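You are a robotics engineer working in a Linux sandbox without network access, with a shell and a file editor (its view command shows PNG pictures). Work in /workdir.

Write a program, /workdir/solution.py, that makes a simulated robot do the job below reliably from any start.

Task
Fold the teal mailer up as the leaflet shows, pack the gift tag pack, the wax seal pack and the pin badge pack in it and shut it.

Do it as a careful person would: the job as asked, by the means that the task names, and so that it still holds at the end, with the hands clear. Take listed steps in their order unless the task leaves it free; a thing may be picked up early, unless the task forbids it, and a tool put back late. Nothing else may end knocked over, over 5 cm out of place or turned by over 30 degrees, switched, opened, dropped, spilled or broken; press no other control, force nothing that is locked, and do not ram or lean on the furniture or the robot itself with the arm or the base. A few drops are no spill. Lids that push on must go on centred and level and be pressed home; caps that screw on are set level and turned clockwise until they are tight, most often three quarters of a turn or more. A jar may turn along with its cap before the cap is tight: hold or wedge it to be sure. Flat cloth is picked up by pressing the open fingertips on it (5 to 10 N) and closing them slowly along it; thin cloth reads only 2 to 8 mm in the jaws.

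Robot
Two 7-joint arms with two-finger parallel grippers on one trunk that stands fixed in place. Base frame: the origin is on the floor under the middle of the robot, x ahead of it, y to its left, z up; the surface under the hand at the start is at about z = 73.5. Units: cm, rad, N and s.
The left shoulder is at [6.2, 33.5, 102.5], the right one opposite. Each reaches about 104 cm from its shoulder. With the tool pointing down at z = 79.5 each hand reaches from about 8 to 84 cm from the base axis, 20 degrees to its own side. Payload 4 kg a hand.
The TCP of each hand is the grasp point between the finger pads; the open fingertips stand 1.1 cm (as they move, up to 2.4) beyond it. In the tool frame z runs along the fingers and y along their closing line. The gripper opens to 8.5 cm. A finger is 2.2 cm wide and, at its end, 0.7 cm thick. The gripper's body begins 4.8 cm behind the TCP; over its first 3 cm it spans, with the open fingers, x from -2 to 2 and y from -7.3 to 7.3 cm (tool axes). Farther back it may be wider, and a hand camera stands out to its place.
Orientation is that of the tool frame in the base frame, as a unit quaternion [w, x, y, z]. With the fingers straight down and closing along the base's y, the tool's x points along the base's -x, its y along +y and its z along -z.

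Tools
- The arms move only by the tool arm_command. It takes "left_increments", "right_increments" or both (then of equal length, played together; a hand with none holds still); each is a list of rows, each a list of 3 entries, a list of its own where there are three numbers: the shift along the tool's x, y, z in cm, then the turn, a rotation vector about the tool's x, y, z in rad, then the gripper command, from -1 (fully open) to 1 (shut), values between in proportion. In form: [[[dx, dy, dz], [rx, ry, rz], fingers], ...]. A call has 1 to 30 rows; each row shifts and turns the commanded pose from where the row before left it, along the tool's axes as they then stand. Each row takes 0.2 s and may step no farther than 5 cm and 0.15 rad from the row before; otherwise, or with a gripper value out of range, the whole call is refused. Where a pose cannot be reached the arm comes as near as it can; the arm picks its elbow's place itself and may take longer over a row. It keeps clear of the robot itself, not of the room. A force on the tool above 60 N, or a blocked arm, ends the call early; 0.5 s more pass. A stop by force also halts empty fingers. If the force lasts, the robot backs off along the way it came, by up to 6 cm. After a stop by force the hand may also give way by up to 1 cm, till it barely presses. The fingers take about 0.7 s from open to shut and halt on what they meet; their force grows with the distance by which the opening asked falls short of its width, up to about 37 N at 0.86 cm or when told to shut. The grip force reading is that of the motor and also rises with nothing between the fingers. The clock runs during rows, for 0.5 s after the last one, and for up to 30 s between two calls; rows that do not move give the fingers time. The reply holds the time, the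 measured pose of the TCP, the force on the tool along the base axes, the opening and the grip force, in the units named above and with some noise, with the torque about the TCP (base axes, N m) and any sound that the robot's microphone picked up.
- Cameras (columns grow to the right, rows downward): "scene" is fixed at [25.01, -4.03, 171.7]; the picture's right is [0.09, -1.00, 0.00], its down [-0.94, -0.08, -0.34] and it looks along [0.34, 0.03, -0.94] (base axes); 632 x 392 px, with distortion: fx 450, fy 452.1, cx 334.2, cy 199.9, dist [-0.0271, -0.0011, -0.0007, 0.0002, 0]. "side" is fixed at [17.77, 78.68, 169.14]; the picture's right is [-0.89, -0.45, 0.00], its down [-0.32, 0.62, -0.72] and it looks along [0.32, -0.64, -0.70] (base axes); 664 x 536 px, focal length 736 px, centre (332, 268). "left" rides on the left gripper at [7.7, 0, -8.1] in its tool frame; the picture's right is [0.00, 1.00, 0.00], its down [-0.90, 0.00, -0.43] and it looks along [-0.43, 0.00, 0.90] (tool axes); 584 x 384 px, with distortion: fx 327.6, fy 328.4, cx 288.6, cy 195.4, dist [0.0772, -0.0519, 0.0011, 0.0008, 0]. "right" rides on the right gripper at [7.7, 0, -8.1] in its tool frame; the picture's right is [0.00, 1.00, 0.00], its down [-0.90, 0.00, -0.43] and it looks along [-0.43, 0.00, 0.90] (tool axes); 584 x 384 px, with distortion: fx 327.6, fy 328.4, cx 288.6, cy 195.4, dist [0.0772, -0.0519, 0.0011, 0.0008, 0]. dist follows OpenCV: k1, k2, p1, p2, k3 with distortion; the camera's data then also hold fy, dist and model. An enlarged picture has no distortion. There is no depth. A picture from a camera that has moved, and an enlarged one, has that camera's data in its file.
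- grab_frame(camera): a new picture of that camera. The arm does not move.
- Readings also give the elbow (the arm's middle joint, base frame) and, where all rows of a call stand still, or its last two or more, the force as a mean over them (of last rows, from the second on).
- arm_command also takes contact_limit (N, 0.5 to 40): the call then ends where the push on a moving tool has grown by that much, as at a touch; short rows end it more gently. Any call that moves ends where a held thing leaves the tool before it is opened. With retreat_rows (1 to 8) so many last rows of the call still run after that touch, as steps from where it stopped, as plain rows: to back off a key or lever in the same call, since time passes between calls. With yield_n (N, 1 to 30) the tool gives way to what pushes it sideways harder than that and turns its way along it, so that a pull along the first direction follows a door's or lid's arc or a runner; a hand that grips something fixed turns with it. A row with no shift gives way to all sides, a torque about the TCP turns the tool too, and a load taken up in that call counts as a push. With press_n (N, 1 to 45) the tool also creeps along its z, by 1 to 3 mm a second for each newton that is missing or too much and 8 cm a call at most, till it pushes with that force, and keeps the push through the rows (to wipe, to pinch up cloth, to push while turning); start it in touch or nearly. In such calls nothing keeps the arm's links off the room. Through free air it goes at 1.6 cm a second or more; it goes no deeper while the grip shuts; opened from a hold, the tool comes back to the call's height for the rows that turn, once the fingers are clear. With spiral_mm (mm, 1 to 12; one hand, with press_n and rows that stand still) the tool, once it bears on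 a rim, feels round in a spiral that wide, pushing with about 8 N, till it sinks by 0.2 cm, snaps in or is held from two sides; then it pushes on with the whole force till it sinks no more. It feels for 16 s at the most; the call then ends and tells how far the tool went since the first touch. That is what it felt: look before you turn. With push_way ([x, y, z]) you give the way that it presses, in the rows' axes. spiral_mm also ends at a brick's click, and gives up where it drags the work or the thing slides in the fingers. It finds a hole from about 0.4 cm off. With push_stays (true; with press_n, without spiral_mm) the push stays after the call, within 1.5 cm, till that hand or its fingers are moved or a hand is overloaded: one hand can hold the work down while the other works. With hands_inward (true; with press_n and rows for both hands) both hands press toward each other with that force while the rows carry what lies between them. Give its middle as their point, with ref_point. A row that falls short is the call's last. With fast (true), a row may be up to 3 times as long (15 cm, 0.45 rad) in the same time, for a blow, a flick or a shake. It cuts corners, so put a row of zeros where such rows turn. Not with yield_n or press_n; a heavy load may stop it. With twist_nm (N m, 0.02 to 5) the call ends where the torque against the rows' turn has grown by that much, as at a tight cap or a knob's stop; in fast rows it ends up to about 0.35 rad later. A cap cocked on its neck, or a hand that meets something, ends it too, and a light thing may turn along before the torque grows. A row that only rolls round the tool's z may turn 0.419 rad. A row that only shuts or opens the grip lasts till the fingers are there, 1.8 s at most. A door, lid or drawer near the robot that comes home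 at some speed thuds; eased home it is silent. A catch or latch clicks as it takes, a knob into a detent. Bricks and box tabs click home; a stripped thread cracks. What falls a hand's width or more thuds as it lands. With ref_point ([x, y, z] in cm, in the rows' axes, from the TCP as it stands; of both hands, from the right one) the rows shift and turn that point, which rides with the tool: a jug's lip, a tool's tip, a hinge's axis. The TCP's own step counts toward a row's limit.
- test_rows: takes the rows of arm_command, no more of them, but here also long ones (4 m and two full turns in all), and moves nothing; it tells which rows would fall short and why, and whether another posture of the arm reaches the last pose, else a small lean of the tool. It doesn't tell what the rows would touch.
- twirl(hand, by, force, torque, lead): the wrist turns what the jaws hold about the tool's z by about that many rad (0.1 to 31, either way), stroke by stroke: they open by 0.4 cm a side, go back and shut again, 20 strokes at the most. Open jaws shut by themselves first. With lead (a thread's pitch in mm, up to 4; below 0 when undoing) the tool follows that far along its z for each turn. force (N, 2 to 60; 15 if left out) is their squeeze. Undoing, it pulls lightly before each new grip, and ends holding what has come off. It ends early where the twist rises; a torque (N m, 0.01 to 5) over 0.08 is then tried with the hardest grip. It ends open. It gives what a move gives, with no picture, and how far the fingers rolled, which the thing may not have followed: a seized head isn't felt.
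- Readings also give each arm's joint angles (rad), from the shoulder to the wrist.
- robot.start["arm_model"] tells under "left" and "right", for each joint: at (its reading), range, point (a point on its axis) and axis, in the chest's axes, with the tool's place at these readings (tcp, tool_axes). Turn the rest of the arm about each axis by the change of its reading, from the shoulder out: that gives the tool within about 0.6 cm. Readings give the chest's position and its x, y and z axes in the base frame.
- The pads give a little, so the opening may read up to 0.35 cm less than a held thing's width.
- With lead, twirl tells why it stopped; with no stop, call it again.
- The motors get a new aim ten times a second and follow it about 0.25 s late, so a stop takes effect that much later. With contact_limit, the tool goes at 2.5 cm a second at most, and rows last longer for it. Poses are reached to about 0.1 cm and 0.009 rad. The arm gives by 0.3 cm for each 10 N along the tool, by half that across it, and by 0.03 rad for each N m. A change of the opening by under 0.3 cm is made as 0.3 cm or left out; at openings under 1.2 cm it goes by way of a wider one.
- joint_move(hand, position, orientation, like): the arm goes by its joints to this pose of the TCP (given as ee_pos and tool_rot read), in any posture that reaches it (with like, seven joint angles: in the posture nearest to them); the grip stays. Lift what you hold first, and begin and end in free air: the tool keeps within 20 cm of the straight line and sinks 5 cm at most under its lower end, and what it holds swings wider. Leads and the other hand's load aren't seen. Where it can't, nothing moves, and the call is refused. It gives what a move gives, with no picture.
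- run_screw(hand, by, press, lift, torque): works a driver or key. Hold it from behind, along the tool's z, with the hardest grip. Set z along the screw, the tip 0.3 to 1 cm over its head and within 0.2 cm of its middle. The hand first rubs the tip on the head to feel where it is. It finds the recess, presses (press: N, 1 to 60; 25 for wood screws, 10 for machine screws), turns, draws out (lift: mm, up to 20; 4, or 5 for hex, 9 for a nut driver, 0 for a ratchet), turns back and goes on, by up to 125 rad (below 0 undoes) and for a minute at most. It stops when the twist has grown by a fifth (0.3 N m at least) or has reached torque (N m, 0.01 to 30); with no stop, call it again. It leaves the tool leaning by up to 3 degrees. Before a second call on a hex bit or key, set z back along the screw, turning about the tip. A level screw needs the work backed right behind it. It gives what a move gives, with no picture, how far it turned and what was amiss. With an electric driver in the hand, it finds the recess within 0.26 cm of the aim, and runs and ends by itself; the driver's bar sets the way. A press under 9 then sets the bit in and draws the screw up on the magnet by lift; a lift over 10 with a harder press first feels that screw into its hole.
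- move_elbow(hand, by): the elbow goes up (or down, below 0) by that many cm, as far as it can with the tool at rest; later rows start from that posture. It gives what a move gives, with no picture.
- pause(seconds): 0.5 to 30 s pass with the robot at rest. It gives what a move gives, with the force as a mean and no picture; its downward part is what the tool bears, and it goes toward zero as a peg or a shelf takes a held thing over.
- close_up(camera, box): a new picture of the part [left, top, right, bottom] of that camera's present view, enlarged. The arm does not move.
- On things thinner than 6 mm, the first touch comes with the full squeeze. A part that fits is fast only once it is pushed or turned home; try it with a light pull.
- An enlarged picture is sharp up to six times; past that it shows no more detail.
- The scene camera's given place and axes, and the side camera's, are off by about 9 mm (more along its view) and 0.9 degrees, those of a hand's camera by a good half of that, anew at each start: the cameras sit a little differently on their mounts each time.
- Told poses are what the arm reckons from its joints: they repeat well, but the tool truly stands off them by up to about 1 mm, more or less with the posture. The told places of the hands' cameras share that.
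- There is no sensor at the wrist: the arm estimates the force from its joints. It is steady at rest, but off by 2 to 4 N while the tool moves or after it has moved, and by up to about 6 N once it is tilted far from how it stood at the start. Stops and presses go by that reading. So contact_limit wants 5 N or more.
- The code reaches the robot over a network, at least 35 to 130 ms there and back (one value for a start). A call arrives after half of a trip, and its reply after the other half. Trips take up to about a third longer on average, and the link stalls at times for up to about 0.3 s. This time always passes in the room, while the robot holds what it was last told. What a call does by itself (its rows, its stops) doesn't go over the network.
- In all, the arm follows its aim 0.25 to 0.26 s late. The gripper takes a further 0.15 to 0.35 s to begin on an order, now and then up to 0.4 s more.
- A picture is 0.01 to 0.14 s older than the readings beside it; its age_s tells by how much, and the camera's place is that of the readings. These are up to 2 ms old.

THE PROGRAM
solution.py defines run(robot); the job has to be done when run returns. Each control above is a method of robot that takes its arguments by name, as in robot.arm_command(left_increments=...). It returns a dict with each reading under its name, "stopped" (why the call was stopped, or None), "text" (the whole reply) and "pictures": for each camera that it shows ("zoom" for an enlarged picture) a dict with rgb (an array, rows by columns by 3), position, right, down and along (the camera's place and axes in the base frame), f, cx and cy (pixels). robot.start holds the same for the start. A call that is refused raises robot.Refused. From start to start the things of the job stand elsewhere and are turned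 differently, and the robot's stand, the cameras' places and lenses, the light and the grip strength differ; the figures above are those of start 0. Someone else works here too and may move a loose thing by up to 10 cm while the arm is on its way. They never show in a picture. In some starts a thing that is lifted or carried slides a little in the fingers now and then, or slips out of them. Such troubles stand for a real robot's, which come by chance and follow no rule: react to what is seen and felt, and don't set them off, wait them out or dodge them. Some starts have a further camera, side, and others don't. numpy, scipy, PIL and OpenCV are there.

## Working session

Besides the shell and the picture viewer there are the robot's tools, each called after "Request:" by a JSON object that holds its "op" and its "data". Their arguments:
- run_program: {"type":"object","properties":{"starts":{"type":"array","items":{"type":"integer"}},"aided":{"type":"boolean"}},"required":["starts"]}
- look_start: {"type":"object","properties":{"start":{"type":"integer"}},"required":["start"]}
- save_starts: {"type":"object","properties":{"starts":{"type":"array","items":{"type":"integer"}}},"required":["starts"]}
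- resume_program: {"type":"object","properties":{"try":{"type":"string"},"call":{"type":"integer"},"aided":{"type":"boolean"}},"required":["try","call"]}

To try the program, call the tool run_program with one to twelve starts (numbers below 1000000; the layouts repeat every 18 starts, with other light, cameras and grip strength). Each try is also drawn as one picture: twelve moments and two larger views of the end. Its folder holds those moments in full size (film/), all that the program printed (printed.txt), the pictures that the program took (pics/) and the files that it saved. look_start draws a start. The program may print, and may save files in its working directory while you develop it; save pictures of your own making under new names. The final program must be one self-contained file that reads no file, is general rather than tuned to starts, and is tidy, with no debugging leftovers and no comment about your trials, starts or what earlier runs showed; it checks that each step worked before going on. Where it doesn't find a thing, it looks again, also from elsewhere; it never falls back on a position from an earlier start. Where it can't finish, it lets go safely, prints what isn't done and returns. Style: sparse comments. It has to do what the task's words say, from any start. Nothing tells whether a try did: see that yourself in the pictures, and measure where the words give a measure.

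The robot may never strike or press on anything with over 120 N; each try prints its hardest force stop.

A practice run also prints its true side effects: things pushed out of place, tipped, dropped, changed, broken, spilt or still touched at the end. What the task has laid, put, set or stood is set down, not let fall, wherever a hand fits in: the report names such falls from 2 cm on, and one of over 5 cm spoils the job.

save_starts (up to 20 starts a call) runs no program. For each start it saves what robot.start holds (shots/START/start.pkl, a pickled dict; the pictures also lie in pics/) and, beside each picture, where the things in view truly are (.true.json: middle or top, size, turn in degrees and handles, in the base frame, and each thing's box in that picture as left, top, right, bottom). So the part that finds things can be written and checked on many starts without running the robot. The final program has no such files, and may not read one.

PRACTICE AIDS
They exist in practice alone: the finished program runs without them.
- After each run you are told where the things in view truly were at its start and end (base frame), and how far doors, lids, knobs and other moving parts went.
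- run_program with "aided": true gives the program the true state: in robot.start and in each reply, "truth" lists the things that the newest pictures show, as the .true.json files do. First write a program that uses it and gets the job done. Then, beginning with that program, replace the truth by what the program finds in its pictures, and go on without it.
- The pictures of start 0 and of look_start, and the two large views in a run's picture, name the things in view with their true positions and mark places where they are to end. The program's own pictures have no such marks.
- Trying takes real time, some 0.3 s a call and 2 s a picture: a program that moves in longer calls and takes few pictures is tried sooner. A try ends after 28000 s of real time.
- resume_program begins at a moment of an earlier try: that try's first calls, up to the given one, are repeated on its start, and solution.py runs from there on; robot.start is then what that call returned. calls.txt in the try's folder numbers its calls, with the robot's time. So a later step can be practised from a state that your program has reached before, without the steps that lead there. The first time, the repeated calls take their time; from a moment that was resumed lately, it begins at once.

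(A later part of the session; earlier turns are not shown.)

```bash
cd /workdir; cat dev/job.py
```

```text
CAMERAS = {'left': 0.5, 'right': 0.5, 'scene': 0.9}  # how far each may sit off its told place, in cm and degrees
REACHES = [3, 3, 2, 2, 1.2, 1.2, 0.7, 0.7, 0.4, 0.4]


class Eyes:
    """Follows the mailer and the packs in the pictures."""

    def __init__(self, H):
        self.H, self.views, self.packs = H, [], {}
        self.errors = {camera: np.zeros(6) for camera in CAMERAS}
        self.state = np.r_[57.0, np.zeros(1 + len(CARD.names))]

    def angle(self, panel):
        return self.state[2 + CARD.names.index(panel)]

    def assume(self, folds):
        self.state[[2 + CARD.names.index(panel) for panel in folds]] = list(folds.values())

    def shoot(self, cameras=CAMERAS):
        self.H.note(self.H.robot.pause(seconds=0.5))
        balls = robot_balls(self.H)
        self.views = [View(self.H.robot.grab_frame(camera=camera)['pictures'][camera],
                           np.eye(3) if camera == 'scene' else None, self.errors[camera], balls) for camera in cameras]
        return self.views

    def find(self, views):
        """Finds the flat mailer anywhere on the table, and from it how the cameras sit."""
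        for error in self.errors.values():
            error[:] = 0
        state = search(search(self.state, views, 21, 3, range(0, 360, 12)), views, 3, 1, range(-8, 9, 4))
        state[2] = (state[2] + 180) % 360 - 180
        cameras = [(self.errors[camera], np.full(6, spread)) for camera, spread in CAMERAS.items()]
        self.state, share = fit(state, np.r_[5, 5, 8, np.full(len(state) - 3, 0.2)], views, REACHES, cameras=cameras)
        return share

    def look(self, folds=(), place=None):
        """Measures the mailer anew. `folds` names the panels that were worked on, with the angles meant."""
        guess, views = self.state.copy(), self.shoot()
        if place:
            guess[:3] = *place.o[:2], place.yaw
        panels = [CARD.names.index(panel) for panel in folds]
        guess[[2 + i for i in panels]] = [folds[panel] for panel in folds]
        still = ~CARD.carries[panels].any(0)[CARD.owner]
        spread = np.r_[3, 3, 5, np.full(len(guess) - 3, 3)]
        best = 0, guess
        for start in (guess, self.state, None):
            if start is None:
                start = search(search(guess, views, 14, 2, range(-40, 41, 8)), views, 1.5, 0.75, (-4, 0, 4))
            state = fit(np.r_[start[:3], guess[3:]], spread, views, REACHES[2:], still)[0]
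            for i in sorted(panels):
                state[2 + i] = scan(state, views, i)
            state, share = fit(state, spread, views, REACHES[4:])
            best = max(best, (share, state), key=lambda found: found[0])
            if share > 0.65:
                break
        require(best[0] > 0.35, 'the mailer is not to be made out')
        self.state = best[1]
        return frame(self.state)

    def spot(self, name, views, centre, span, close=False):
        """The pack's frame, if one of the views shows it within `span` of `centre`."""
        hits = [(*spot_pack(view, name, centre, span, close), view) for view in views]
        for score, P, view in sorted(hits, key=lambda hit: -hit[0]):
            if score > 0.25 and (close or all(spot_pack(view, other, P.o, 8)[0] < score for other in PACKS if other != name)):
                self.packs[name] = spot_pack(view, name, P.o, 7, True)[1] or P
                return self.packs[name]


POSTURE = {LEFT: [0, 0.5, -0.6, 1.4, 0.3, 1.3, 2.5], RIGHT: [-0.4, 0.6, -1.0, 1.45, 0.45, 1.4, 2.5]}
SHOULDER = {s: A([6.2, s * 33.5, TABLE]) for s in HAND}
REACH = 69.5
ATTEMPTS = 5
MIDDLE = A([62, -3, TABLE])


def reach(p, s):
    return np.linalg.norm((p - SHOULDER[s])[..., :2], axis=-1)


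def heading(p, s):
    x, y, _ = p - SHOULDER[s]
    return np.degrees(np.arctan2(y, x))


class Job:
    def __init__(self, robot):
        self.H = Hands(robot)
        self.E = Eyes(self.H)
        self.table = self.goal = self.bench = None
        self.holder = None  # the hand that pins the mailer down
        self.folds = {}  # the panels being worked on
        self.level = FLOOR  # height of what is packed
        self.attempt = 0

    @property
    def B(self):
        return frame(self.E.state)

    def insist(self, step, *args):
        """Runs a step till it has worked, letting go and looking anew after each failure."""
        self.folds = {}
        for self.attempt in range(ATTEMPTS):
            try:
                if self.attempt:
                    self.withdraw()
                    if self.table:
                        self.E.look(self.folds)
                step(*args)
                return True
            except (Trouble, self.H.robot.Refused) as trouble:
                print('Trouble:', trouble)
        return False

    def withdraw(self):
        x, y, yaw = self.E.state[:3]
        F = Frame([np.clip(x + (0, 4, -4)[self.attempt % 3], 44, 60), y, TABLE], np.clip(yaw, -10, 10))
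        holder, self.holder = self.holder, None
        for s in sorted(HAND, key=lambda s: s == holder or 0.1 < self.H.width(s) < 0.9):
            retreat(self.H, F, s)

    def check(self, panel, least):
        self.E.look(self.folds)
        require(self.E.angle(panel) > least, f'{panel} stands at {self.E.angle(panel):.0f} degrees')

    def pin(self, s):
        """Has this hand hold the mailer down, or none."""
        old, self.holder = self.holder, s
        if s and s != old:
            hold_side(self.H, self.B, s)
        if old and s != old:
            rise(self.H, old)
            self.H.go({old: [lookout(self.B, old)]}, 4.5)

    def survey(self):
        H, E = self.H, self.E
        for s in HAND:
            H.travel(s, Frame([48 + 3 * self.attempt, s * 26, TABLE])([0, 0, 28], lean(), H.width(s)), POSTURE[s])
        views = E.shoot()
        E.find(views)
        x, y, _ = self.B.point([4, 0, 0])
        H.go({s: [lookout(Frame([np.clip(x, 45, 58), np.clip(y, -15, 15), TABLE]), s)] for s in HAND}, 4.5)
        views = views + E.shoot()
        require(E.find(views) > 0.7, 'the flat mailer is not to be made out')
        T = Table(views, E.state)
        require(T.bare.mean() > 0.2, 'the table is not to be made out')
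        for name in PACKS:
            E.spot(name, views, MIDDLE, 45)
        for name in PACKS:
            T.bare |= T.distance(T.cover([outline_of(name, E.packs.get(name) or self.hunt(name))])) < 1.5
        right, left = T.stretch(E.state[1])
        y = max(min(E.state[1], left - 24), right + 36)
        self.table, self.goal = T, Frame([np.clip(50.5, T.edge + 5, T.edge + 9), y, TABLE])
        self.bench = Frame([max(self.goal.o[0], T.edge + 7, 46), y, TABLE])

    def hand_for(self, P):
        return LEFT if P.o[1] > self.B.o[1] else RIGHT

    def beside(self, s, p):
        """The nearest place to `p` at which a hand passes the upright lid."""
        return A([p[0], self.B.o[1] + s * max(26, s * (p[1] - self.B.o[1])), p[2]])

    def fly(self, s, pose):
        way = [(self.beside(s, p), M, width) for p, M, width in (self.H.here(s), pose)]
        self.H.go({s: way + [pose]}, 4.5)

    def packed(self, P):
        return (abs(self.B.local(P.o))[:2] < [HALF_X, HALF_Y]).all() and self.E.angle(('outer', LEFT)) > 45

    def hunt(self, name):
        """Looks for a pack in the box and all over the table, from one place after another."""
        for s, x in ((None, 0), (LEFT, 48), (RIGHT, 48), (LEFT, 64), (RIGHT, 64)):
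            if s:
                self.fly(s, Frame([x, self.B.o[1] + s * 27, TABLE])([0, 0, 20], lean(), 7))
            views = self.E.shoot()
            for level in np.arange(self.level, 0, -PACK_HEIGHT + 0.2):
                P = self.E.spot(name, views, self.B.o + level * EZ, 11, True)
                if P and self.packed(P):
                    return P
            if self.E.spot(name, views, MIDDLE, 45):
                return self.E.packs[name]
        raise Trouble(f'the {name} is not to be found')

    def approach(self, name):
        """Brings a hand over the pack, raking it in if need be. Returns the hand and the pack's frame."""
        H, E = self.H, self.E
        for _ in range(7):
            P = E.packs[name]
            s = self.hand_for(P)
            far = reach(P.o, s) > REACH
            F = Frame(P.o, heading(P.o, s) if far else s * ((s * P.yaw + 35) % 180 - 35))
            self.fly(s, F([62 - reach(P.o, s), 0, 19] if far else [0, 0, 10], lean(), PACKS[name][1] + 1.8))
            Q = E.spot(name, E.shoot([HAND[s]]), P.o, 16)
            if not Q:
                Q, before = self.hunt(name), H.tip(s)
                if np.linalg.norm((before - F.o)[:2]) > 3 and not far:
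                    continue
            twist = (Q.yaw - P.yaw + 90) % 180 - 90
            if np.linalg.norm(Q.o - P.o) < 3 and abs(twist) < 25:
                if not far:
                    return s, Frame(Q.o, F.yaw + twist)
                self.haul(name, s)
        raise Trouble(f'the {name} is out of reach')

    def others(self, name):
        return self.table.cover(outline_of(other, P) for other, P in self.E.packs.items() if other != name)

    def haul(self, name, s):
        """Rakes a pack into reach along the clearest way."""
        T, P = self.table, self.E.packs[name]
        taken, r = T.blank(self.B) | self.others(name) | ~T.bare, reach(P.o, s)

        def plan(veer):
            F, by = Frame(P.o, heading(P.o, s) - s * veer), r * cos(veer) - np.sqrt(66 ** 2 - (r * sin(veer)) ** 2)
            way = [Frame(F.point([-x, 0, 0]), P.yaw) for x in np.linspace(0, by, 8)]
            return (T.cover(outline_of(name, Q) for Q in way) & taken).sum() + abs(veer), F, by, way[-1]

        veers = [veer for veer in range(-20, 31, 10) if veer <= max(0, 35 + s * heading(P.o, s))]
        _, F, by, self.E.packs[name] = min(map(plan, veers), key=lambda found: found[0])
        depth = F.local(outline_of(name, P))[:, 0].max()
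        tilt = next((a for a in range(12, 40, 2) if reach(F.point([depth + 2.5 - 33 * sin(a), 0, 0]), s) < 69), 40)
        rake(self.H, s, F, depth, by, tilt)

    def sweep(self):
        return self.table.blank(*(between(self.B, self.goal, f) for f in np.linspace(0, 1, 8)))

    def clearance(self):
        """How far each place on the table lies outside the room that the folding needs."""
        T, C = self.table, self.goal
        sides = T.cover(between(C, swung(C, s, T.edge), f).point(flat(rectangle(-6, 6, -22.5, 22.5))) for s in HAND for f in (0.5, 1))
        lid = T.cover([self.bench.point(flat(rectangle(6, 8, -13.5, 13.5)))])
        return np.min([T.distance(self.sweep() & ~T.blank(self.B)) - 1.5, T.distance(T.blank(C) | sides) - 2.5, T.distance(lid) - 8.5], 0)

    def parking(self, name, s):
        """The best place to set a pack aside: on the bare table, out of the way, and with room for the hand."""
        T, size = self.table, PACKS[name][:2]
        free = T.least(np.minimum(T.distance(~T.bare | self.others(name)) - 2, T.distance(self.sweep()) - 1.5), *size)
        room = np.minimum(T.least(self.clearance(), *size), free)
        hand = T.least(T.distance(T.clutter()) - 3, 4, 14.6)
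        score = np.minimum(room, 1) + 5 * np.minimum(free, 0) + 1.5 * np.minimum(hand, 0)
        score -= np.linalg.norm(T.grid - self.E.packs[name].o, axis=2) / 30
        score[(abs(reach(T.grid, s) - 51) > 17) | (s * (T.grid[..., 1] - self.goal.o[1]) < 15)] = -np.inf
        return Frame(T.grid.reshape(-1, 3)[score.argmax()])

    def park(self, name):
        H = self.H
        s, P = self.approach(name)
        F = self.parking(name, s)
        pick(H, s, P, name)
        H.go({s: [over(P, 0, 0, 2.4, name), over(F, 0, 0, 2.4, name)]}, 4, True)
        self.E.packs[name] = F
        require(lower(H, s, 0) < 1.3, 'something lies under the pack')
        let_go(H, s)

    def in_place(self):
        x, y, _ = self.goal.local(self.B.o)
        return abs(x) < 0.9 and abs(y) < 1.5 and abs(self.B.yaw) < 3

    def slide(self):
        """Drags the mailer to its place; the fingers' give makes it lag a little."""
        C = self.goal
        drag(self.H, self.B, Frame(C.o + 0.4 * unit(C.o - self.B.o), C.yaw))
        self.E.look(place=C)

    def arrange(self):
        """Sets the mailer square, its front over the table's edge, with the packs in reach and out of its way."""
        E, T, parked = self.E, self.table, set()
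        for _ in range(12):
            for name, P in E.packs.items():
                E.spot(name, E.views, P.o, 16)
            room, placed = self.clearance(), self.in_place()
            far = [name for name, P in E.packs.items() if reach(P.o, self.hand_for(P)) > REACH]
            near = [name for name, P in E.packs.items()
                    if (name, placed) not in parked and room[T.cover([outline_of(name, P)])].min(initial=0) < -1.5 * placed]
            if far:
                self.approach(far[0])
            elif near:
                self.park(near[0])
                parked.add((near[0], placed))
            elif placed:
                return
            else:
                self.slide()
                continue
            E.look()
        raise Trouble('the mailer does not stay in its place')

    def overhang(self):
        if self.B.point([-12.12, 0, 0])[0] > self.table.edge - 1.7 or abs(self.B.yaw) > 7 or np.linalg.norm(self.B.o - self.goal.o) > 3:
            self.pin(None)
            self.slide()
            require(self.in_place(), 'the mailer is not at the edge')

    def back(self):
        H, E, wall = self.H, self.E, WALL[BACK]
        if E.angle(wall) > 80:
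            return
        self.overhang()
        if E.angle(wall) < 22:
            self.folds = {wall: 34}
            lift_base(H, self.B)
            hold_down(H, self.B, RIGHT, 27)
            self.check(wall, 22)
        else:
            hold_down(H, self.B, RIGHT, 27)
        self.holder = RIGHT
        self.folds = {wall: 82, **{('ear', s, BACK): -16 for s in HAND}}
        back_wall(H, self.B)
        self.pin(None)
        self.check(wall, 76)

    def front(self):
        H, wall = self.H, WALL[FRONT]
        self.overhang()
        self.pin(RIGHT)
        self.folds = {wall: 86, **{('ear', s, FRONT): -22 for s in HAND}}
        front_wall(H, self.B)
        self.check(wall, 79 - 2 * self.attempt)

    def ear(self, s, k):
        self.pin(-s)
        self.folds = {('ear', s, k): 90}
        ear(self.H, self.B, s, k)
        self.check(('ear', s, k), 70)

    def side(self, s):
        H, E = self.H, self.E
        panels = [(part, s) for part in ('outer', 'top', 'inner')]
        by_lid = E.angle(('outer', -s)) < 45 and self.attempt != 2
        if not self.attempt:
            H.clicks = 0
        self.pin(None)
        if E.angle(panels[0]) < 30:
            hold_front(H, self.B, -s)
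            self.folds = dict(zip(panels, (50, 40, 5)))
            curl_side(H, self.B, self.bench, s, self.table.edge)
            if by_lid:
                free_front(H, self.bench, -s)
            E.look(self.folds, self.bench)
            require(E.angle(panels[0]) > 30, 'the side flap did not come up')
        elif not by_lid:
            hold_front(H, self.B, -s)
        B = self.B
        if by_lid:
            hold_lid(H, B, -s, self.lid_angles(), (91, 82))
        self.folds = dict(zip(panels, (90, 85, 95)))
        roll_side(H, B, s)
        lock_side(H, B, s)
        if by_lid:
            free_lid(H, B, -s, 82)
        else:
            free_front(H, B, -s)
        require(H.clicks >= TABS, 'the tabs did not click into their slots')
        self.check(panels[0], 70)
        E.assume(dict(zip(panels, (90, 82, 98))))

    def lid_angles(self):
        wall = self.E.angle(WALL[BACK])
        return wall, wall + self.E.angle('lid')

    def fits(self, name):
        corners = self.B.local(outline_of(name, self.E.packs[name]))
        return corners[:, 0].min() > -5.2 and corners[:, 0].max() < 6.1 and abs(corners[:, 1]).max() < 7

    def centre(self, name):
        """Pushes a pack that fell into the box to the middle. Returns False if it lies beside the others and stays there."""
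        P = self.E.packs[name]
        y, rim = abs(self.B.local(P.o)[1]), abs(self.B.local(outline_of(name, P))[:, 1]).max()
        aside = self.level > 1 and y > 3.5
        if y > 1.5:
            nudge(self.H, self.B, self.hand_for(P), *((FLOOR, 6.5) if aside else (self.level, rim - y)))
            require(abs(self.E.look().local(self.hunt(name).o)[1]) < 1.8 or aside, f'the {name} lies too near the wall')
        return not aside

    def pack(self, name):
        H, E = self.H, self.E
        fallen = self.attempt and self.packed(self.hunt(name))
        if not fallen or self.attempt < ATTEMPTS - 1 and self.centre(name):
            s, P = self.approach(name)
            pick(H, s, P, name)
            z = TABLE + 7.6 - P.o[2] if fallen else 2.4
            way = [over(P, 0, 0, z, name), over(Frame(self.beside(s, P.o), P.yaw), 0, 0, z, name), over(self.B, -2, s * 25, 2.4, name)]
            H.go({s: way}, 4, True)
            level = stow(H, E.look(), s, name, self.level)
            if not level:
                H.go({s: way[::-1]}, 4, True)
                raise Trouble(f'the {name} does not go in')
            H.go({s: [self.B([-3, s * 14, 14], lean(), 7), lookout(self.B, s)]}, 4.5)
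            E.look()
            require(E.spot(name, E.views, self.B.o + level * EZ, 9, True), f'the {name} is not to be seen in the box')
        require(self.fits(name), f'the {name} lies amiss in the box')
        self.level = max(self.level, E.packs[name].o[2] - TABLE + PACK_HEIGHT)

    def flaps(self):
        H, E = self.H, self.E
        B = self.B
        self.folds = {'tuck': 50, **{('wing', s): 100 for s in HAND}}
        hold_lid(H, B, LEFT, self.lid_angles(), (89, 90))
        tuck(H, B, RIGHT)
        right = wing(H, B, RIGHT)
        free_lid(H, B, LEFT, 90)
        H.go({LEFT: wing(H, B, LEFT), RIGHT: right})
        E.look(self.folds)
        require(E.angle('tuck') > 30 and min(E.angle(('wing', s)) for s in HAND) > 60, 'a flap of the lid is not folded')

    def close(self):
        self.folds = {'lid': 90, 'tuck': 90}
        s = LEFT if self.B.o[1] > 1 else RIGHT
        backstop(self.H, self.B, -s)
        shut(self.H, self.B, s, 182 - self.lid_angles()[1])
        self.check('lid', 81)


def run(robot):
    job = Job(robot)
    steps = [('finding the mailer and the packs', job.survey), ('making room', job.arrange),
             ('the back wall', job.back), ('the front wall', job.front),
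             *((f'the ear of the {WALL[k]} on the {HAND[s]}', job.ear, s, k) for s, k in ((LEFT, FRONT), (LEFT, BACK), (RIGHT, BACK), (RIGHT, FRONT))),
             *((f'the {HAND[s]} side wall', job.side, s) for s in (RIGHT, LEFT)),
             *((f'packing the {name}', job.pack, name) for name in PACKS),
             ("the lid's flaps", job.flaps), ('shutting the lid', job.close)]
    for i, (_, *step) in enumerate(steps):
        if not job.insist(*step):
            try:
                job.withdraw()
            except (Trouble, robot.Refused) as trouble:
                print('Trouble:', trouble)
            print('Not done:', '; '.join(what for what, *_ in steps[i:]))
            return
    print('The mailer is folded, packed and shut.')
```

Request:
{"op": "run_program", "data": {"starts": [70,67,61,56,68,54,55,48,57,59]}}

```text
start 70: the program ran to its end; ended at 493 s after 310 calls; force stops 0; side effects: none; picture: runs/031_start70/film.png
truly, at the start (base frame, cm): teal mailer middle [60.3, 3.7, 73.6], turned -105.0 degrees; gift tag pack middle [52.2, 28.1, 74.3], turned -34.0 degrees; teal mailer inside top [60.7, 3.6, 73.8], turned -105.0 degrees; wax seal pack middle [58.0, -24.5, 74.3], turned -32.0 degrees; pin badge pack middle [66.9, -24.5, 74.3], turned 88.0 degrees; teal mailer left front ear middle [54.7, 17.2, 73.6], turned to -0.0 degrees (shut 90.0, open 0.0); teal mailer right inner wall middle [55.4, -15.1, 73.6], turned to 0.0 degrees (shut 90.0, open 0.0); teal mailer front wall middle [51.6, 6.0, 73.6], turned to 0.0 degrees (shut 90.0, open 0.0); teal mailer right wall top middle [56.3, -11.8, 73.6], turned to 0.0 degrees (shut 90.0, open 0.0); teal mailer left outer wall middle [63.5, 15.8, 73.6], turned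 to -0.0 degrees (shut 90.0, open 0.0); teal mailer left wall top middle [64.4, 19.1, 73.6], turned to 0.0 degrees (shut 90.0, open 0.0); teal mailer left inner wall middle [65.3, 22.4, 73.6], turned to 0.0 degrees (shut 90.0, open 0.0); teal mailer right outer wall middle [57.1, -8.4, 73.6], turned to -0.0 degrees (shut 90.0, open 0.0); teal mailer right back ear middle [66.0, -9.8, 73.6], turned to 0.0 degrees (shut 90.0, open 0.0); folded white t-shirt middle [62.1, -45.9, 78.7], turned -90.0 degrees; teal mailer right front ear middle [48.7, -5.3, 73.6], turned to -0.0 degrees (shut 90.0, open 0.0)
truly, at the end (base frame, cm): teal mailer middle [53.1, 3.6, 73.6], turned -91.0 degrees; gift tag pack middle [53.6, 3.6, 74.6], turned -1.0 degrees; teal mailer inside top [53.5, 3.6, 73.8], turned -91.0 degrees; wax seal pack middle [53.6, 3.3, 76.2], turned 0.0 degrees; pin badge pack middle [53.7, 3.4, 77.8], turned 179.0 degrees; teal mailer left wall top middle [53.3, 12.7, 80.0], turned to 79.6 degrees (shut 90.0, open 0.0); teal mailer right wall top middle [52.9, -5.4, 80.0], turned to 81.1 degrees (shut 90.0, open 0.0); teal mailer left outer wall middle [53.3, 13.0, 76.8], turned to 89.7 degrees (shut 90.0, open 0.0); teal mailer right outer wall middle [52.9, -5.7, 76.8], turned to 89.6 degrees (shut 90.0, open 0.0); teal mailer left front ear middle [50.0, 12.7, 76.7], turned to 89.5 degrees (shut 90.0, open 0.0); teal mailer left inner wall middle [53.3, 12.3, 77.0], turned to 99.6 degrees (shut 90.0, open 0.0); teal mailer left lid wing middle [53.3, 11.8, 77.4], turned to 91.4 degrees (shut 90.0, open 0.0); teal mailer right inner wall middle [52.9, -5.0, 77.0], turned to 98.2 degrees (shut 90.0, open 0.0); teal mailer right front ear middle [49.6, -5.3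, 76.7], turned to 89.5 degrees (shut 90.0, open 0.0); teal mailer right lid wing middle [53.0, -4.0, 77.4], turned to 102.8 degrees (shut 90.0, open 0.0); teal mailer right back ear middle [56.1, -5.4, 76.6], turned to 89.5 degrees (shut 90.0, open 0.0)
truly, parts that move: teal mailer left front ear turns from 90 (shut) to 0 (open) degrees: -0 at the start, -40.6 to 172 on the way, 89.5 at the end; teal mailer right inner wall turns from 90 (shut) to 0 (open) degrees: 0 at the start, 0 to 100.2 on the way, 98.2 at the end; teal mailer front wall turns from 90 (shut) to 0 (open) degrees: 0 at the start, 0 to 153.3 on the way, 89.2 at the end; teal mailer right wall top turns from 90 (shut) to 0 (open) degrees: 0 at the start, -0.3 to 99.2 on the way, 81.1 at the end; teal mailer left outer wall turns from 90 (shut) to 0 (open) degrees: -0 at the start, -8.9 to 90.5 on the way, 89.7 at the end; teal mailer left wall top turns from 90 (shut) to 0 (open) degrees: 0 at the start, 0 to 99.4 on the way, 79.6 at the end; teal mailer left inner wall turns from 90 (shut) to 0 (open) degrees: 0 at the start, 0 to 108.7 on the way, 99.6 at the end; teal mailer right outer wall turns from 90 (shut) to 0 (open) degrees: -0 at the start, -0.1 to 91 on the way, 89.6 at the end

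start 67: the program ran to its end; ended at 505 s after 317 calls; force stops 0; side effects: none; picture: runs/031_start67/film.png
truly, at the start (base frame, cm): teal mailer middle [60.4, 0.7, 73.6], turned -80.0 degrees; gift tag pack middle [55.2, 29.5, 74.3], turned 107.0 degrees; teal mailer inside top [60.8, 0.8, 73.8], turned -80.0 degrees; wax seal pack middle [53.8, -25.8, 74.3], turned 43.0 degrees; pin badge pack middle [83.3, -14.3, 74.3], turned 178.0 degrees; teal mailer left inner wall middle [57.1, 19.8, 73.6], turned to 0.0 degrees (shut 90.0, open 0.0); teal mailer left wall top middle [57.7, 16.4, 73.6], turned to 0.0 degrees (shut 90.0, open 0.0); teal mailer left front ear middle [49.6, 10.7, 73.6], turned to -0.0 degrees (shut 90.0, open 0.0); teal mailer left outer wall middle [58.3, 13.0, 73.6], turned to -0.0 degrees (shut 90.0, open 0.0); teal mailer left back ear middle [67.2, 13.6, 73.6], turned to 0.0 degrees (shut 90.0, open 0.0); teal mailer right front ear middle [53.5, -12.3, 73.6], turned to -0.0 degrees (shut 90.0, open 0.0); teal mailer front wall middle [51.5, -0.8, 73.6], turned to 0.0 degrees (shut 90.0, open 0.0); teal mailer right wall top middle [63.0, -15.1, 73.6], turned to 0.0 degrees (shut 90.0, open 0.0); teal mailer right outer wall middle [62.5, -11.6, 73.6], turned to -0.0 degrees (shut 90.0, open 0.0); teal mailer right inner wall middle [63.6, -18.5, 73.6], turned to 0.0 degrees (shut 90.0, open 0.0); teal mailer left lid wing middle [76.4, 14.1, 73.6], turned to 0.0 degrees (shut 90.0, open 0.0)
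truly, at the end (base frame, cm): teal mailer middle [52.8, 0.6, 73.6], turned -90.0 degrees; gift tag pack middle [53.5, 0.8, 74.6], turned 0.0 degrees; teal mailer inside top [53.2, 0.6, 73.8], turned -90.0 degrees; wax seal pack middle [53.3, 0.4, 76.2], turned -179.0 degrees; pin badge pack middle [53.5, 0.4, 77.8], turned 180.0 degrees; teal mailer left wall top middle [52.8, 9.6, 80.0], turned to 80.2 degrees (shut 90.0, open 0.0); teal mailer right wall top middle [52.8, -8.4, 80.0], turned to 80.3 degrees (shut 90.0, open 0.0); teal mailer left outer wall middle [52.8, 9.9, 76.8], turned to 89.6 degrees (shut 90.0, open 0.0); teal mailer right outer wall middle [52.8, -8.8, 76.8], turned to 89.6 degrees (shut 90.0, open 0.0); teal mailer left inner wall middle [52.8, 9.2, 77.0], turned to 99.1 degrees (shut 90.0, open 0.0); teal mailer right front ear middle [49.5, -8.4, 76.7], turned to 89.5 degrees (shut 90.0, open 0.0); teal mailer left lid wing middle [52.9, 8.7, 77.4], turned to 91.4 degrees (shut 90.0, open 0.0); teal mailer left front ear middle [49.5, 9.6, 76.7], turned to 89.5 degrees (shut 90.0, open 0.0); teal mailer right inner wall middle [52.8, -8.0, 77.0], turned to 98.9 degrees (shut 90.0, open 0.0); teal mailer left back ear middle [56.0, 9.6, 76.6], turned to 89.5 degrees (shut 90.0, open 0.0); teal mailer right lid wing middle [52.8, -7.1, 77.4], turned to 102.8 degrees (shut 90.0, open 0.0)
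truly, parts that move: teal mailer left inner wall turns from 90 (shut) to 0 (open) degrees: 0 at the start, 0 to 111.9 on the way, 99.1 at the end; teal mailer left wall top turns from 90 (shut) to 0 (open) degrees: 0 at the start, 0 to 99.6 on the way, 80.2 at the end; teal mailer left front ear turns from 90 (shut) to 0 (open) degrees: -0 at the start, -45.7 to 172 on the way, 89.5 at the end; teal mailer left outer wall turns from 90 (shut) to 0 (open) degrees: -0 at the start, -10.7 to 90.4 on the way, 89.6 at the end; teal mailer left back ear turns from 90 (shut) to 0 (open) degrees: 0 at the start, -38.7 to 169.2 on the way, 89.5 at the end; teal mailer right front ear turns from 90 (shut) to 0 (open) degrees: -0 at the start, -45.7 to 172 on the way, 89.5 at the end; teal mailer front wall turns from 90 (shut) to 0 (open) degrees: 0 at the start, 0 to 153.8 on the way, 89.2 at the end; teal mailer right wall top turns from 90 (shut) to 0 (open) degrees: 0 at the start, -0.5 to 99.1 on the way, 80.3 at the end

start 61: the program ran to its end; ended at 542 s after 359 calls; force stops 0; side effects: none; picture: runs/031_start61/film.png
truly, at the start (base frame, cm): teal mailer middle [55.2, -11.8, 73.6], turned -77.0 degrees; gift tag pack middle [54.4, 20.5, 74.3], turned 126.0 degrees; teal mailer inside top [55.6, -11.7, 73.8], turned -77.0 degrees; wax seal pack middle [45.5, -33.2, 74.3], turned 98.0 degrees; pin badge pack middle [77.9, -27.4, 74.3], turned -29.0 degrees; teal mailer right front ear middle [49.2, -25.1, 73.6], turned to -0.0 degrees (shut 90.0, open 0.0); teal mailer left inner wall middle [50.8, 7.1, 73.6], turned to 0.0 degrees (shut 90.0, open 0.0); teal mailer left wall top middle [51.6, 3.8, 73.6], turned to 0.0 degrees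 (shut 90.0, open 0.0); teal mailer left outer wall middle [52.4, 0.4, 73.6], turned to -0.0 degrees (shut 90.0, open 0.0); teal mailer left front ear middle [43.9, -2.5, 73.6], turned to -0.0 degrees (shut 90.0, open 0.0); teal mailer right outer wall middle [58.1, -23.9, 73.6], turned to -0.0 degrees (shut 90.0, open 0.0); teal mailer right wall top middle [58.9, -27.3, 73.6], turned to 0.0 degrees (shut 90.0, open 0.0); teal mailer right inner wall middle [59.7, -30.7, 73.6], turned to 0.0 degrees (shut 90.0, open 0.0); teal mailer front wall middle [46.5, -13.8, 73.6], turned to 0.0 degrees (shut 90.0, open 0.0); teal mailer left back ear middle [61.3, 1.6, 73.6], turned to 0.0 degrees (shut 90.0, open 0.0); folded white t-shirt middle [57.1, -50.9, 78.7], turned -90.0 degrees
truly, at the end (base frame, cm): teal mailer middle [49.5, -7.4, 73.6], turned -89.0 degrees; gift tag pack middle [50.0, -7.0, 74.6], turned 0.0 degrees; teal mailer inside top [49.9, -7.4, 73.8], turned -89.0 degrees; wax seal pack middle [50.1, -7.7, 76.2], turned 179.0 degrees; pin badge pack middle [50.3, -7.5, 77.8], turned 1.0 degrees; teal mailer right wall top middle [49.6, -16.4, 80.0], turned to 81.0 degrees (shut 90.0, open 0.0); teal mailer left wall top middle [49.4, 1.7, 80.0], turned to 80.5 degrees (shut 90.0, open 0.0); teal mailer left outer wall middle [49.4, 2.0, 76.8], turned to 89.6 degrees (shut 90.0, open 0.0); teal mailer right outer wall middle [49.6, -16.7, 76.8], turned to 89.6 degrees (shut 90.0, open 0.0); teal mailer right front ear middle [46.3, -16.4, 76.7], turned to 89.5 degrees (shut 90.0, open 0.0); teal mailer left inner wall middle [49.4, 1.3, 77.0], turned to 98.8 degrees (shut 90.0, open 0.0); teal mailer right inner wall middle [49.6, -16.0, 77.0],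 turned to 98.3 degrees (shut 90.0, open 0.0); teal mailer left front ear middle [46.1, 1.6, 76.7], turned to 89.5 degrees (shut 90.0, open 0.0); teal mailer left lid wing middle [49.5, 0.8, 77.4], turned to 91.2 degrees (shut 90.0, open 0.0); teal mailer right lid wing middle [49.7, -15.1, 77.4], turned to 102.7 degrees (shut 90.0, open 0.0); teal mailer left back ear middle [52.6, 1.7, 76.6], turned to 89.5 degrees (shut 90.0, open 0.0)
truly, parts that move: teal mailer right front ear turns from 90 (shut) to 0 (open) degrees: -0 at the start, -42.5 to 172 on the way, 89.5 at the end; teal mailer left inner wall turns from 90 (shut) to 0 (open) degrees: 0 at the start, 0 to 110.4 on the way, 98.8 at the end; teal mailer left wall top turns from 90 (shut) to 0 (open) degrees: 0 at the start, 0 to 99.5 on the way, 80.5 at the end; teal mailer left outer wall turns from 90 (shut) to 0 (open) degrees: -0 at the start, -9.5 to 90.4 on the way, 89.6 at the end; teal mailer left front ear turns from 90 (shut) to 0 (open) degrees: -0 at the start, -42.4 to 172 on the way, 89.5 at the end; teal mailer right outer wall turns from 90 (shut) to 0 (open) degrees: -0 at the start, -0.1 to 90.9 on the way, 89.6 at the end; teal mailer right wall top turns from 90 (shut) to 0 (open) degrees: 0 at the start, -0.3 to 99.2 on the way, 81 at the end; teal mailer right inner wall turns from 90 (shut) to 0 (open) degrees: 0 at the start, 0 to 109.7 on the way, 98.3 at the end

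start 56: the program ran to its end; ended at 520 s after 326 calls; force stops 0; side effects: none; picture: runs/031_start56/film.png
truly, at the start (base frame, cm): teal mailer middle [56.8, -8.2, 73.6], turned -55.0 degrees; gift tag pack middle [49.2, 17.7, 74.3], turned 3.0 degrees; teal mailer inside top [57.1, -7.9, 73.8], turned -55.0 degrees; wax seal pack middle [65.0, -34.2, 74.3], turned -38.0 degrees; pin badge pack middle [75.6, -33.6, 74.3], turned 96.0 degrees; folded white t-shirt middle [57.1, -55.9, 78.7], turned -90.0 degrees; teal mailer left inner wall middle [45.7, 7.8, 73.6], turned to 0.0 degrees (shut 90.0, open 0.0); teal mailer left wall top middle [47.7, 4.9, 73.6], turned to 0.0 degrees (shut 90.0, open 0.0); teal mailer right front ear middle [56.1, -22.8, 73.6], turned to -0.0 degrees (shut 90.0, open 0.0); folded white t-shirt middle [57.7, -56.5, 76.6], turned -89.0 degrees; teal mailer left outer wall middle [49.7, 2.1, 73.6], turned to -0.0 degrees (shut 90.0, open 0.0); folded white t-shirt middle [58.0, -56.0, 74.5], turned -91.0 degrees; teal mailer left back ear middle [57.5, 6.5, 73.6], turned to 0.0 degrees (shut 90.0, open 0.0); teal mailer left front ear middle [42.9, -3.7, 73.6], turned to -0.0 degrees (shut 90.0, open 0.0); teal mailer right inner wall middle [67.9, -24.1, 73.6], turned to 0.0 degrees (shut 90.0, open 0.0); teal mailer right wall top middle [65.9, -21.3, 73.6], turned to 0.0 degrees (shut 90.0, open 0.0)
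truly, at the end (base frame, cm): teal mailer middle [50.3, -8.7, 73.6], turned -91.0 degrees; gift tag pack middle [51.0, -8.4, 74.6], turned -2.0 degrees; teal mailer inside top [50.7, -8.7, 73.8], turned -91.0 degrees; wax seal pack middle [50.9, -9.3, 76.2], turned -1.0 degrees; pin badge pack middle [50.7, -9.0, 77.8], turned 178.0 degrees; teal mailer left wall top middle [50.4, 0.3, 80.0], turned to 79.8 degrees (shut 90.0, open 0.0); teal mailer right wall top middle [50.2, -17.7, 80.0], turned to 81.0 degrees (shut 90.0, open 0.0); teal mailer left outer wall middle [50.4, 0.6, 76.8], turned to 89.6 degrees (shut 90.0, open 0.0); teal mailer right outer wall middle [50.2, -18.1, 76.8], turned to 89.6 degrees (shut 90.0, open 0.0); teal mailer left inner wall middle [50.4, -0.1, 77.0], turned to 99.5 degrees (shut 90.0, open 0.0); teal mailer left front ear middle [47.1, 0.3, 76.7], turned to 89.5 degrees (shut 90.0, open 0.0); teal mailer left lid wing middle [50.5, -0.5, 77.4], turned to 90.2 degrees (shut 90.0, open 0.0); teal mailer right front ear middle [46.9, -17.7, 76.7], turned to 89.5 degrees (shut 90.0, open 0.0); teal mailer right inner wall middle [50.2, -17.3, 77.0], turned to 98.3 degrees (shut 90.0, open 0.0); teal mailer left back ear middle [53.6, 0.3, 76.6], turned to 89.5 degrees (shut 90.0, open 0.0); teal mailer right lid wing middle [50.3, -16.4, 77.4], turned to 102.9 degrees (shut 90.0, open 0.0)
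truly, parts that move: teal mailer left inner wall turns from 90 (shut) to 0 (open) degrees: 0 at the start, 0 to 108.2 on the way, 99.5 at the end; teal mailer left wall top turns from 90 (shut) to 0 (open) degrees: 0 at the start, 0 to 99.5 on the way, 79.8 at the end; teal mailer right front ear turns from 90 (shut) to 0 (open) degrees: -0 at the start, -36.7 to 171.4 on the way, 89.5 at the end; teal mailer left outer wall turns from 90 (shut) to 0 (open) degrees: -0 at the start, -9.8 to 90.5 on the way, 89.6 at the end; teal mailer left back ear turns from 90 (shut) to 0 (open) degrees: 0 at the start, -25.4 to 172 on the way, 89.5 at the end; teal mailer left front ear turns from 90 (shut) to 0 (open) degrees: -0 at the start, -36.7 to 172 on the way, 89.5 at the end; teal mailer right inner wall turns from 90 (shut) to 0 (open) degrees: 0 at the start, 0 to 99.7 on the way, 98.3 at the end; teal mailer right wall top turns from 90 (shut) to 0 (open) degrees: 0 at the start, -0.2 to 98.7 on the way, 81 at the end

start 68: the program ran to its end; ended at 450 s after 292 calls; force stops 0; side effects: none; picture: runs/031_start68/film.png
truly, at the start (base frame, cm): teal mailer middle [52.2, 2.9, 73.6], turned -110.0 degrees; gift tag pack middle [47.0, 29.5, 74.3], turned 125.0 degrees; teal mailer inside top [52.6, 2.8, 73.8], turned -110.0 degrees; wax seal pack middle [51.2, -28.1, 74.3], turned 60.0 degrees; pin badge pack middle [76.4, -22.1, 74.3], turned -52.0 degrees; folded white t-shirt middle [57.1, -45.9, 78.7], turned -90.0 degrees; folded white t-shirt middle [57.7, -46.5, 76.6], turned -89.0 degrees; folded white t-shirt middle [58.0, -46.0, 74.5], turned -91.0 degrees; teal mailer right inner wall middle [45.5, -15.3, 73.6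], turned to 0.0 degrees (shut 90.0, open 0.0); teal mailer right back ear middle [56.6, -11.0, 73.6], turned to 0.0 degrees (shut 90.0, open 0.0); teal mailer right wall top middle [46.7, -12.1, 73.6], turned to 0.0 degrees (shut 90.0, open 0.0); teal mailer right lid wing middle [65.5, -13.2, 73.6], turned to 0.0 degrees (shut 90.0, open 0.0); teal mailer left front ear middle [47.9, 16.9, 73.6], turned to -0.0 degrees (shut 90.0, open 0.0); teal mailer right outer wall middle [47.9, -8.8, 73.6], turned to -0.0 degrees (shut 90.0, open 0.0); teal mailer front wall middle [43.8, 6.1, 73.6], turned to 0.0 degrees (shut 90.0, open 0.0); teal mailer left outer wall middle [56.6, 14.7, 73.6], turned to -0.0 degrees (shut 90.0, open 0.0)
truly, at the end (base frame, cm): teal mailer middle [50.0, 2.4, 73.6], turned -92.0 degrees; gift tag pack middle [50.4, 2.4, 74.6], turned -2.0 degrees; teal mailer inside top [50.4, 2.3, 73.8], turned -92.0 degrees; wax seal pack middle [50.4, 2.1, 76.2], turned 179.0 degrees; pin badge pack middle [50.5, 2.2, 77.8], turned -2.0 degrees; teal mailer right wall top middle [49.7, -6.7, 80.0], turned to 80.5 degrees (shut 90.0, open 0.0); teal mailer left wall top middle [50.3, 11.4, 80.0], turned to 80.8 degrees (shut 90.0, open 0.0); teal mailer right outer wall middle [49.7, -7.0, 76.8], turned to 89.6 degrees (shut 90.0, open 0.0); teal mailer left outer wall middle [50.3, 11.7, 76.8], turned to 89.6 degrees (shut 90.0, open 0.0); teal mailer right inner wall middle [49.7, -6.3, 77.0], turned to 98.8 degrees (shut 90.0, open 0.0); teal mailer right front ear middle [46.4, -6.5, 76.7], turned to 89.5 degrees (shut 90.0, open 0.0); teal mailer left front ear middle [47.0, 11.5, 76.7], turned to 89.5 degrees (shut 90.0, open 0.0); teal mailer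 left inner wall middle [50.3, 11.0, 77.0], turned to 98.4 degrees (shut 90.0, open 0.0); teal mailer left lid wing middle [50.3, 10.5, 77.4], turned to 91.2 degrees (shut 90.0, open 0.0); teal mailer right back ear middle [52.9, -6.8, 76.6], turned to 89.5 degrees (shut 90.0, open 0.0); teal mailer right lid wing middle [49.8, -5.3, 77.4], turned to 102.7 degrees (shut 90.0, open 0.0)
truly, parts that move: teal mailer right inner wall turns from 90 (shut) to 0 (open) degrees: 0 at the start, 0 to 103.7 on the way, 98.8 at the end; teal mailer right back ear turns from 90 (shut) to 0 (open) degrees: 0 at the start, -33.1 to 169.5 on the way, 89.5 at the end; teal mailer right wall top turns from 90 (shut) to 0 (open) degrees: 0 at the start, -0.6 to 99.4 on the way, 80.5 at the end; teal mailer right lid wing turns from 90 (shut) to 0 (open) degrees: 0 at the start, 0 to 172 on the way, 102.7 at the end; teal mailer left front ear turns from 90 (shut) to 0 (open) degrees: -0 at the start, -45.9 to 172 on the way, 89.5 at the end; teal mailer right outer wall turns from 90 (shut) to 0 (open) degrees: -0 at the start, -0.1 to 90.8 on the way, 89.6 at the end; teal mailer front wall turns from 90 (shut) to 0 (open) degrees: 0 at the start, 0 to 154.5 on the way, 89.3 at the end; teal mailer left outer wall turns from 90 (shut) to 0 (open) degrees: -0 at the start, -10.9 to 90.5 on the way, 89.6 at the end

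start 54: the program ran to its end; ended at 485 s after 305 calls; force stops 0; side effects: none; picture: runs/031_start54/film.png
truly, at the start (base frame, cm): teal mailer middle [56.6, -6.4, 73.6], turned -92.0 degrees; gift tag pack middle [48.7, 21.3, 74.3], turned 104.0 degrees; teal mailer inside top [57.0, -6.5, 73.8], turned -92.0 degrees; wax seal pack middle [52.8, -34.2, 74.3], turned -104.0 degrees; pin badge pack middle [69.5, -28.7, 74.3], turned -68.0 degrees; teal mailer right front ear middle [47.3, -17.7, 73.6], turned to -0.0 degrees (shut 90.0, open 0.0); teal mailer right inner wall middle [55.9, -25.8, 73.6], turned to 0.0 degrees (shut 90.0, open 0.0); teal mailer right wall top middle [56.1, -22.4, 73.6], turned to 0.0 degrees (shut 90.0, open 0.0); teal mailer right outer wall middle [56.2, -18.9, 73.6], turned to -0.0 degrees (shut 90.0, open 0.0); teal mailer left front ear middle [48.1, 5.5, 73.6], turned to -0.0 degrees (shut 90.0, open 0.0); teal mailer left wall top middle [57.2, 9.5, 73.6], turned to 0.0 degrees (shut 90.0, open 0.0); teal mailer left inner wall middle [57.3, 13.0, 73.6], turned to 0.0 degrees (shut 90.0, open 0.0); teal mailer left outer wall middle [57.0, 6.1, 73.6], turned to -0.0 degrees (shut 90.0, open 0.0); teal mailer right back ear middle [65.1, -18.4, 73.6], turned to 0.0 degrees (shut 90.0, open 0.0); teal mailer front wall middle [47.6, -6.1, 73.6], turned to 0.0 degrees (shut 90.0, open 0.0); folded white t-shirt middle [57.1, -50.9, 78.7], turned -90.0 degrees
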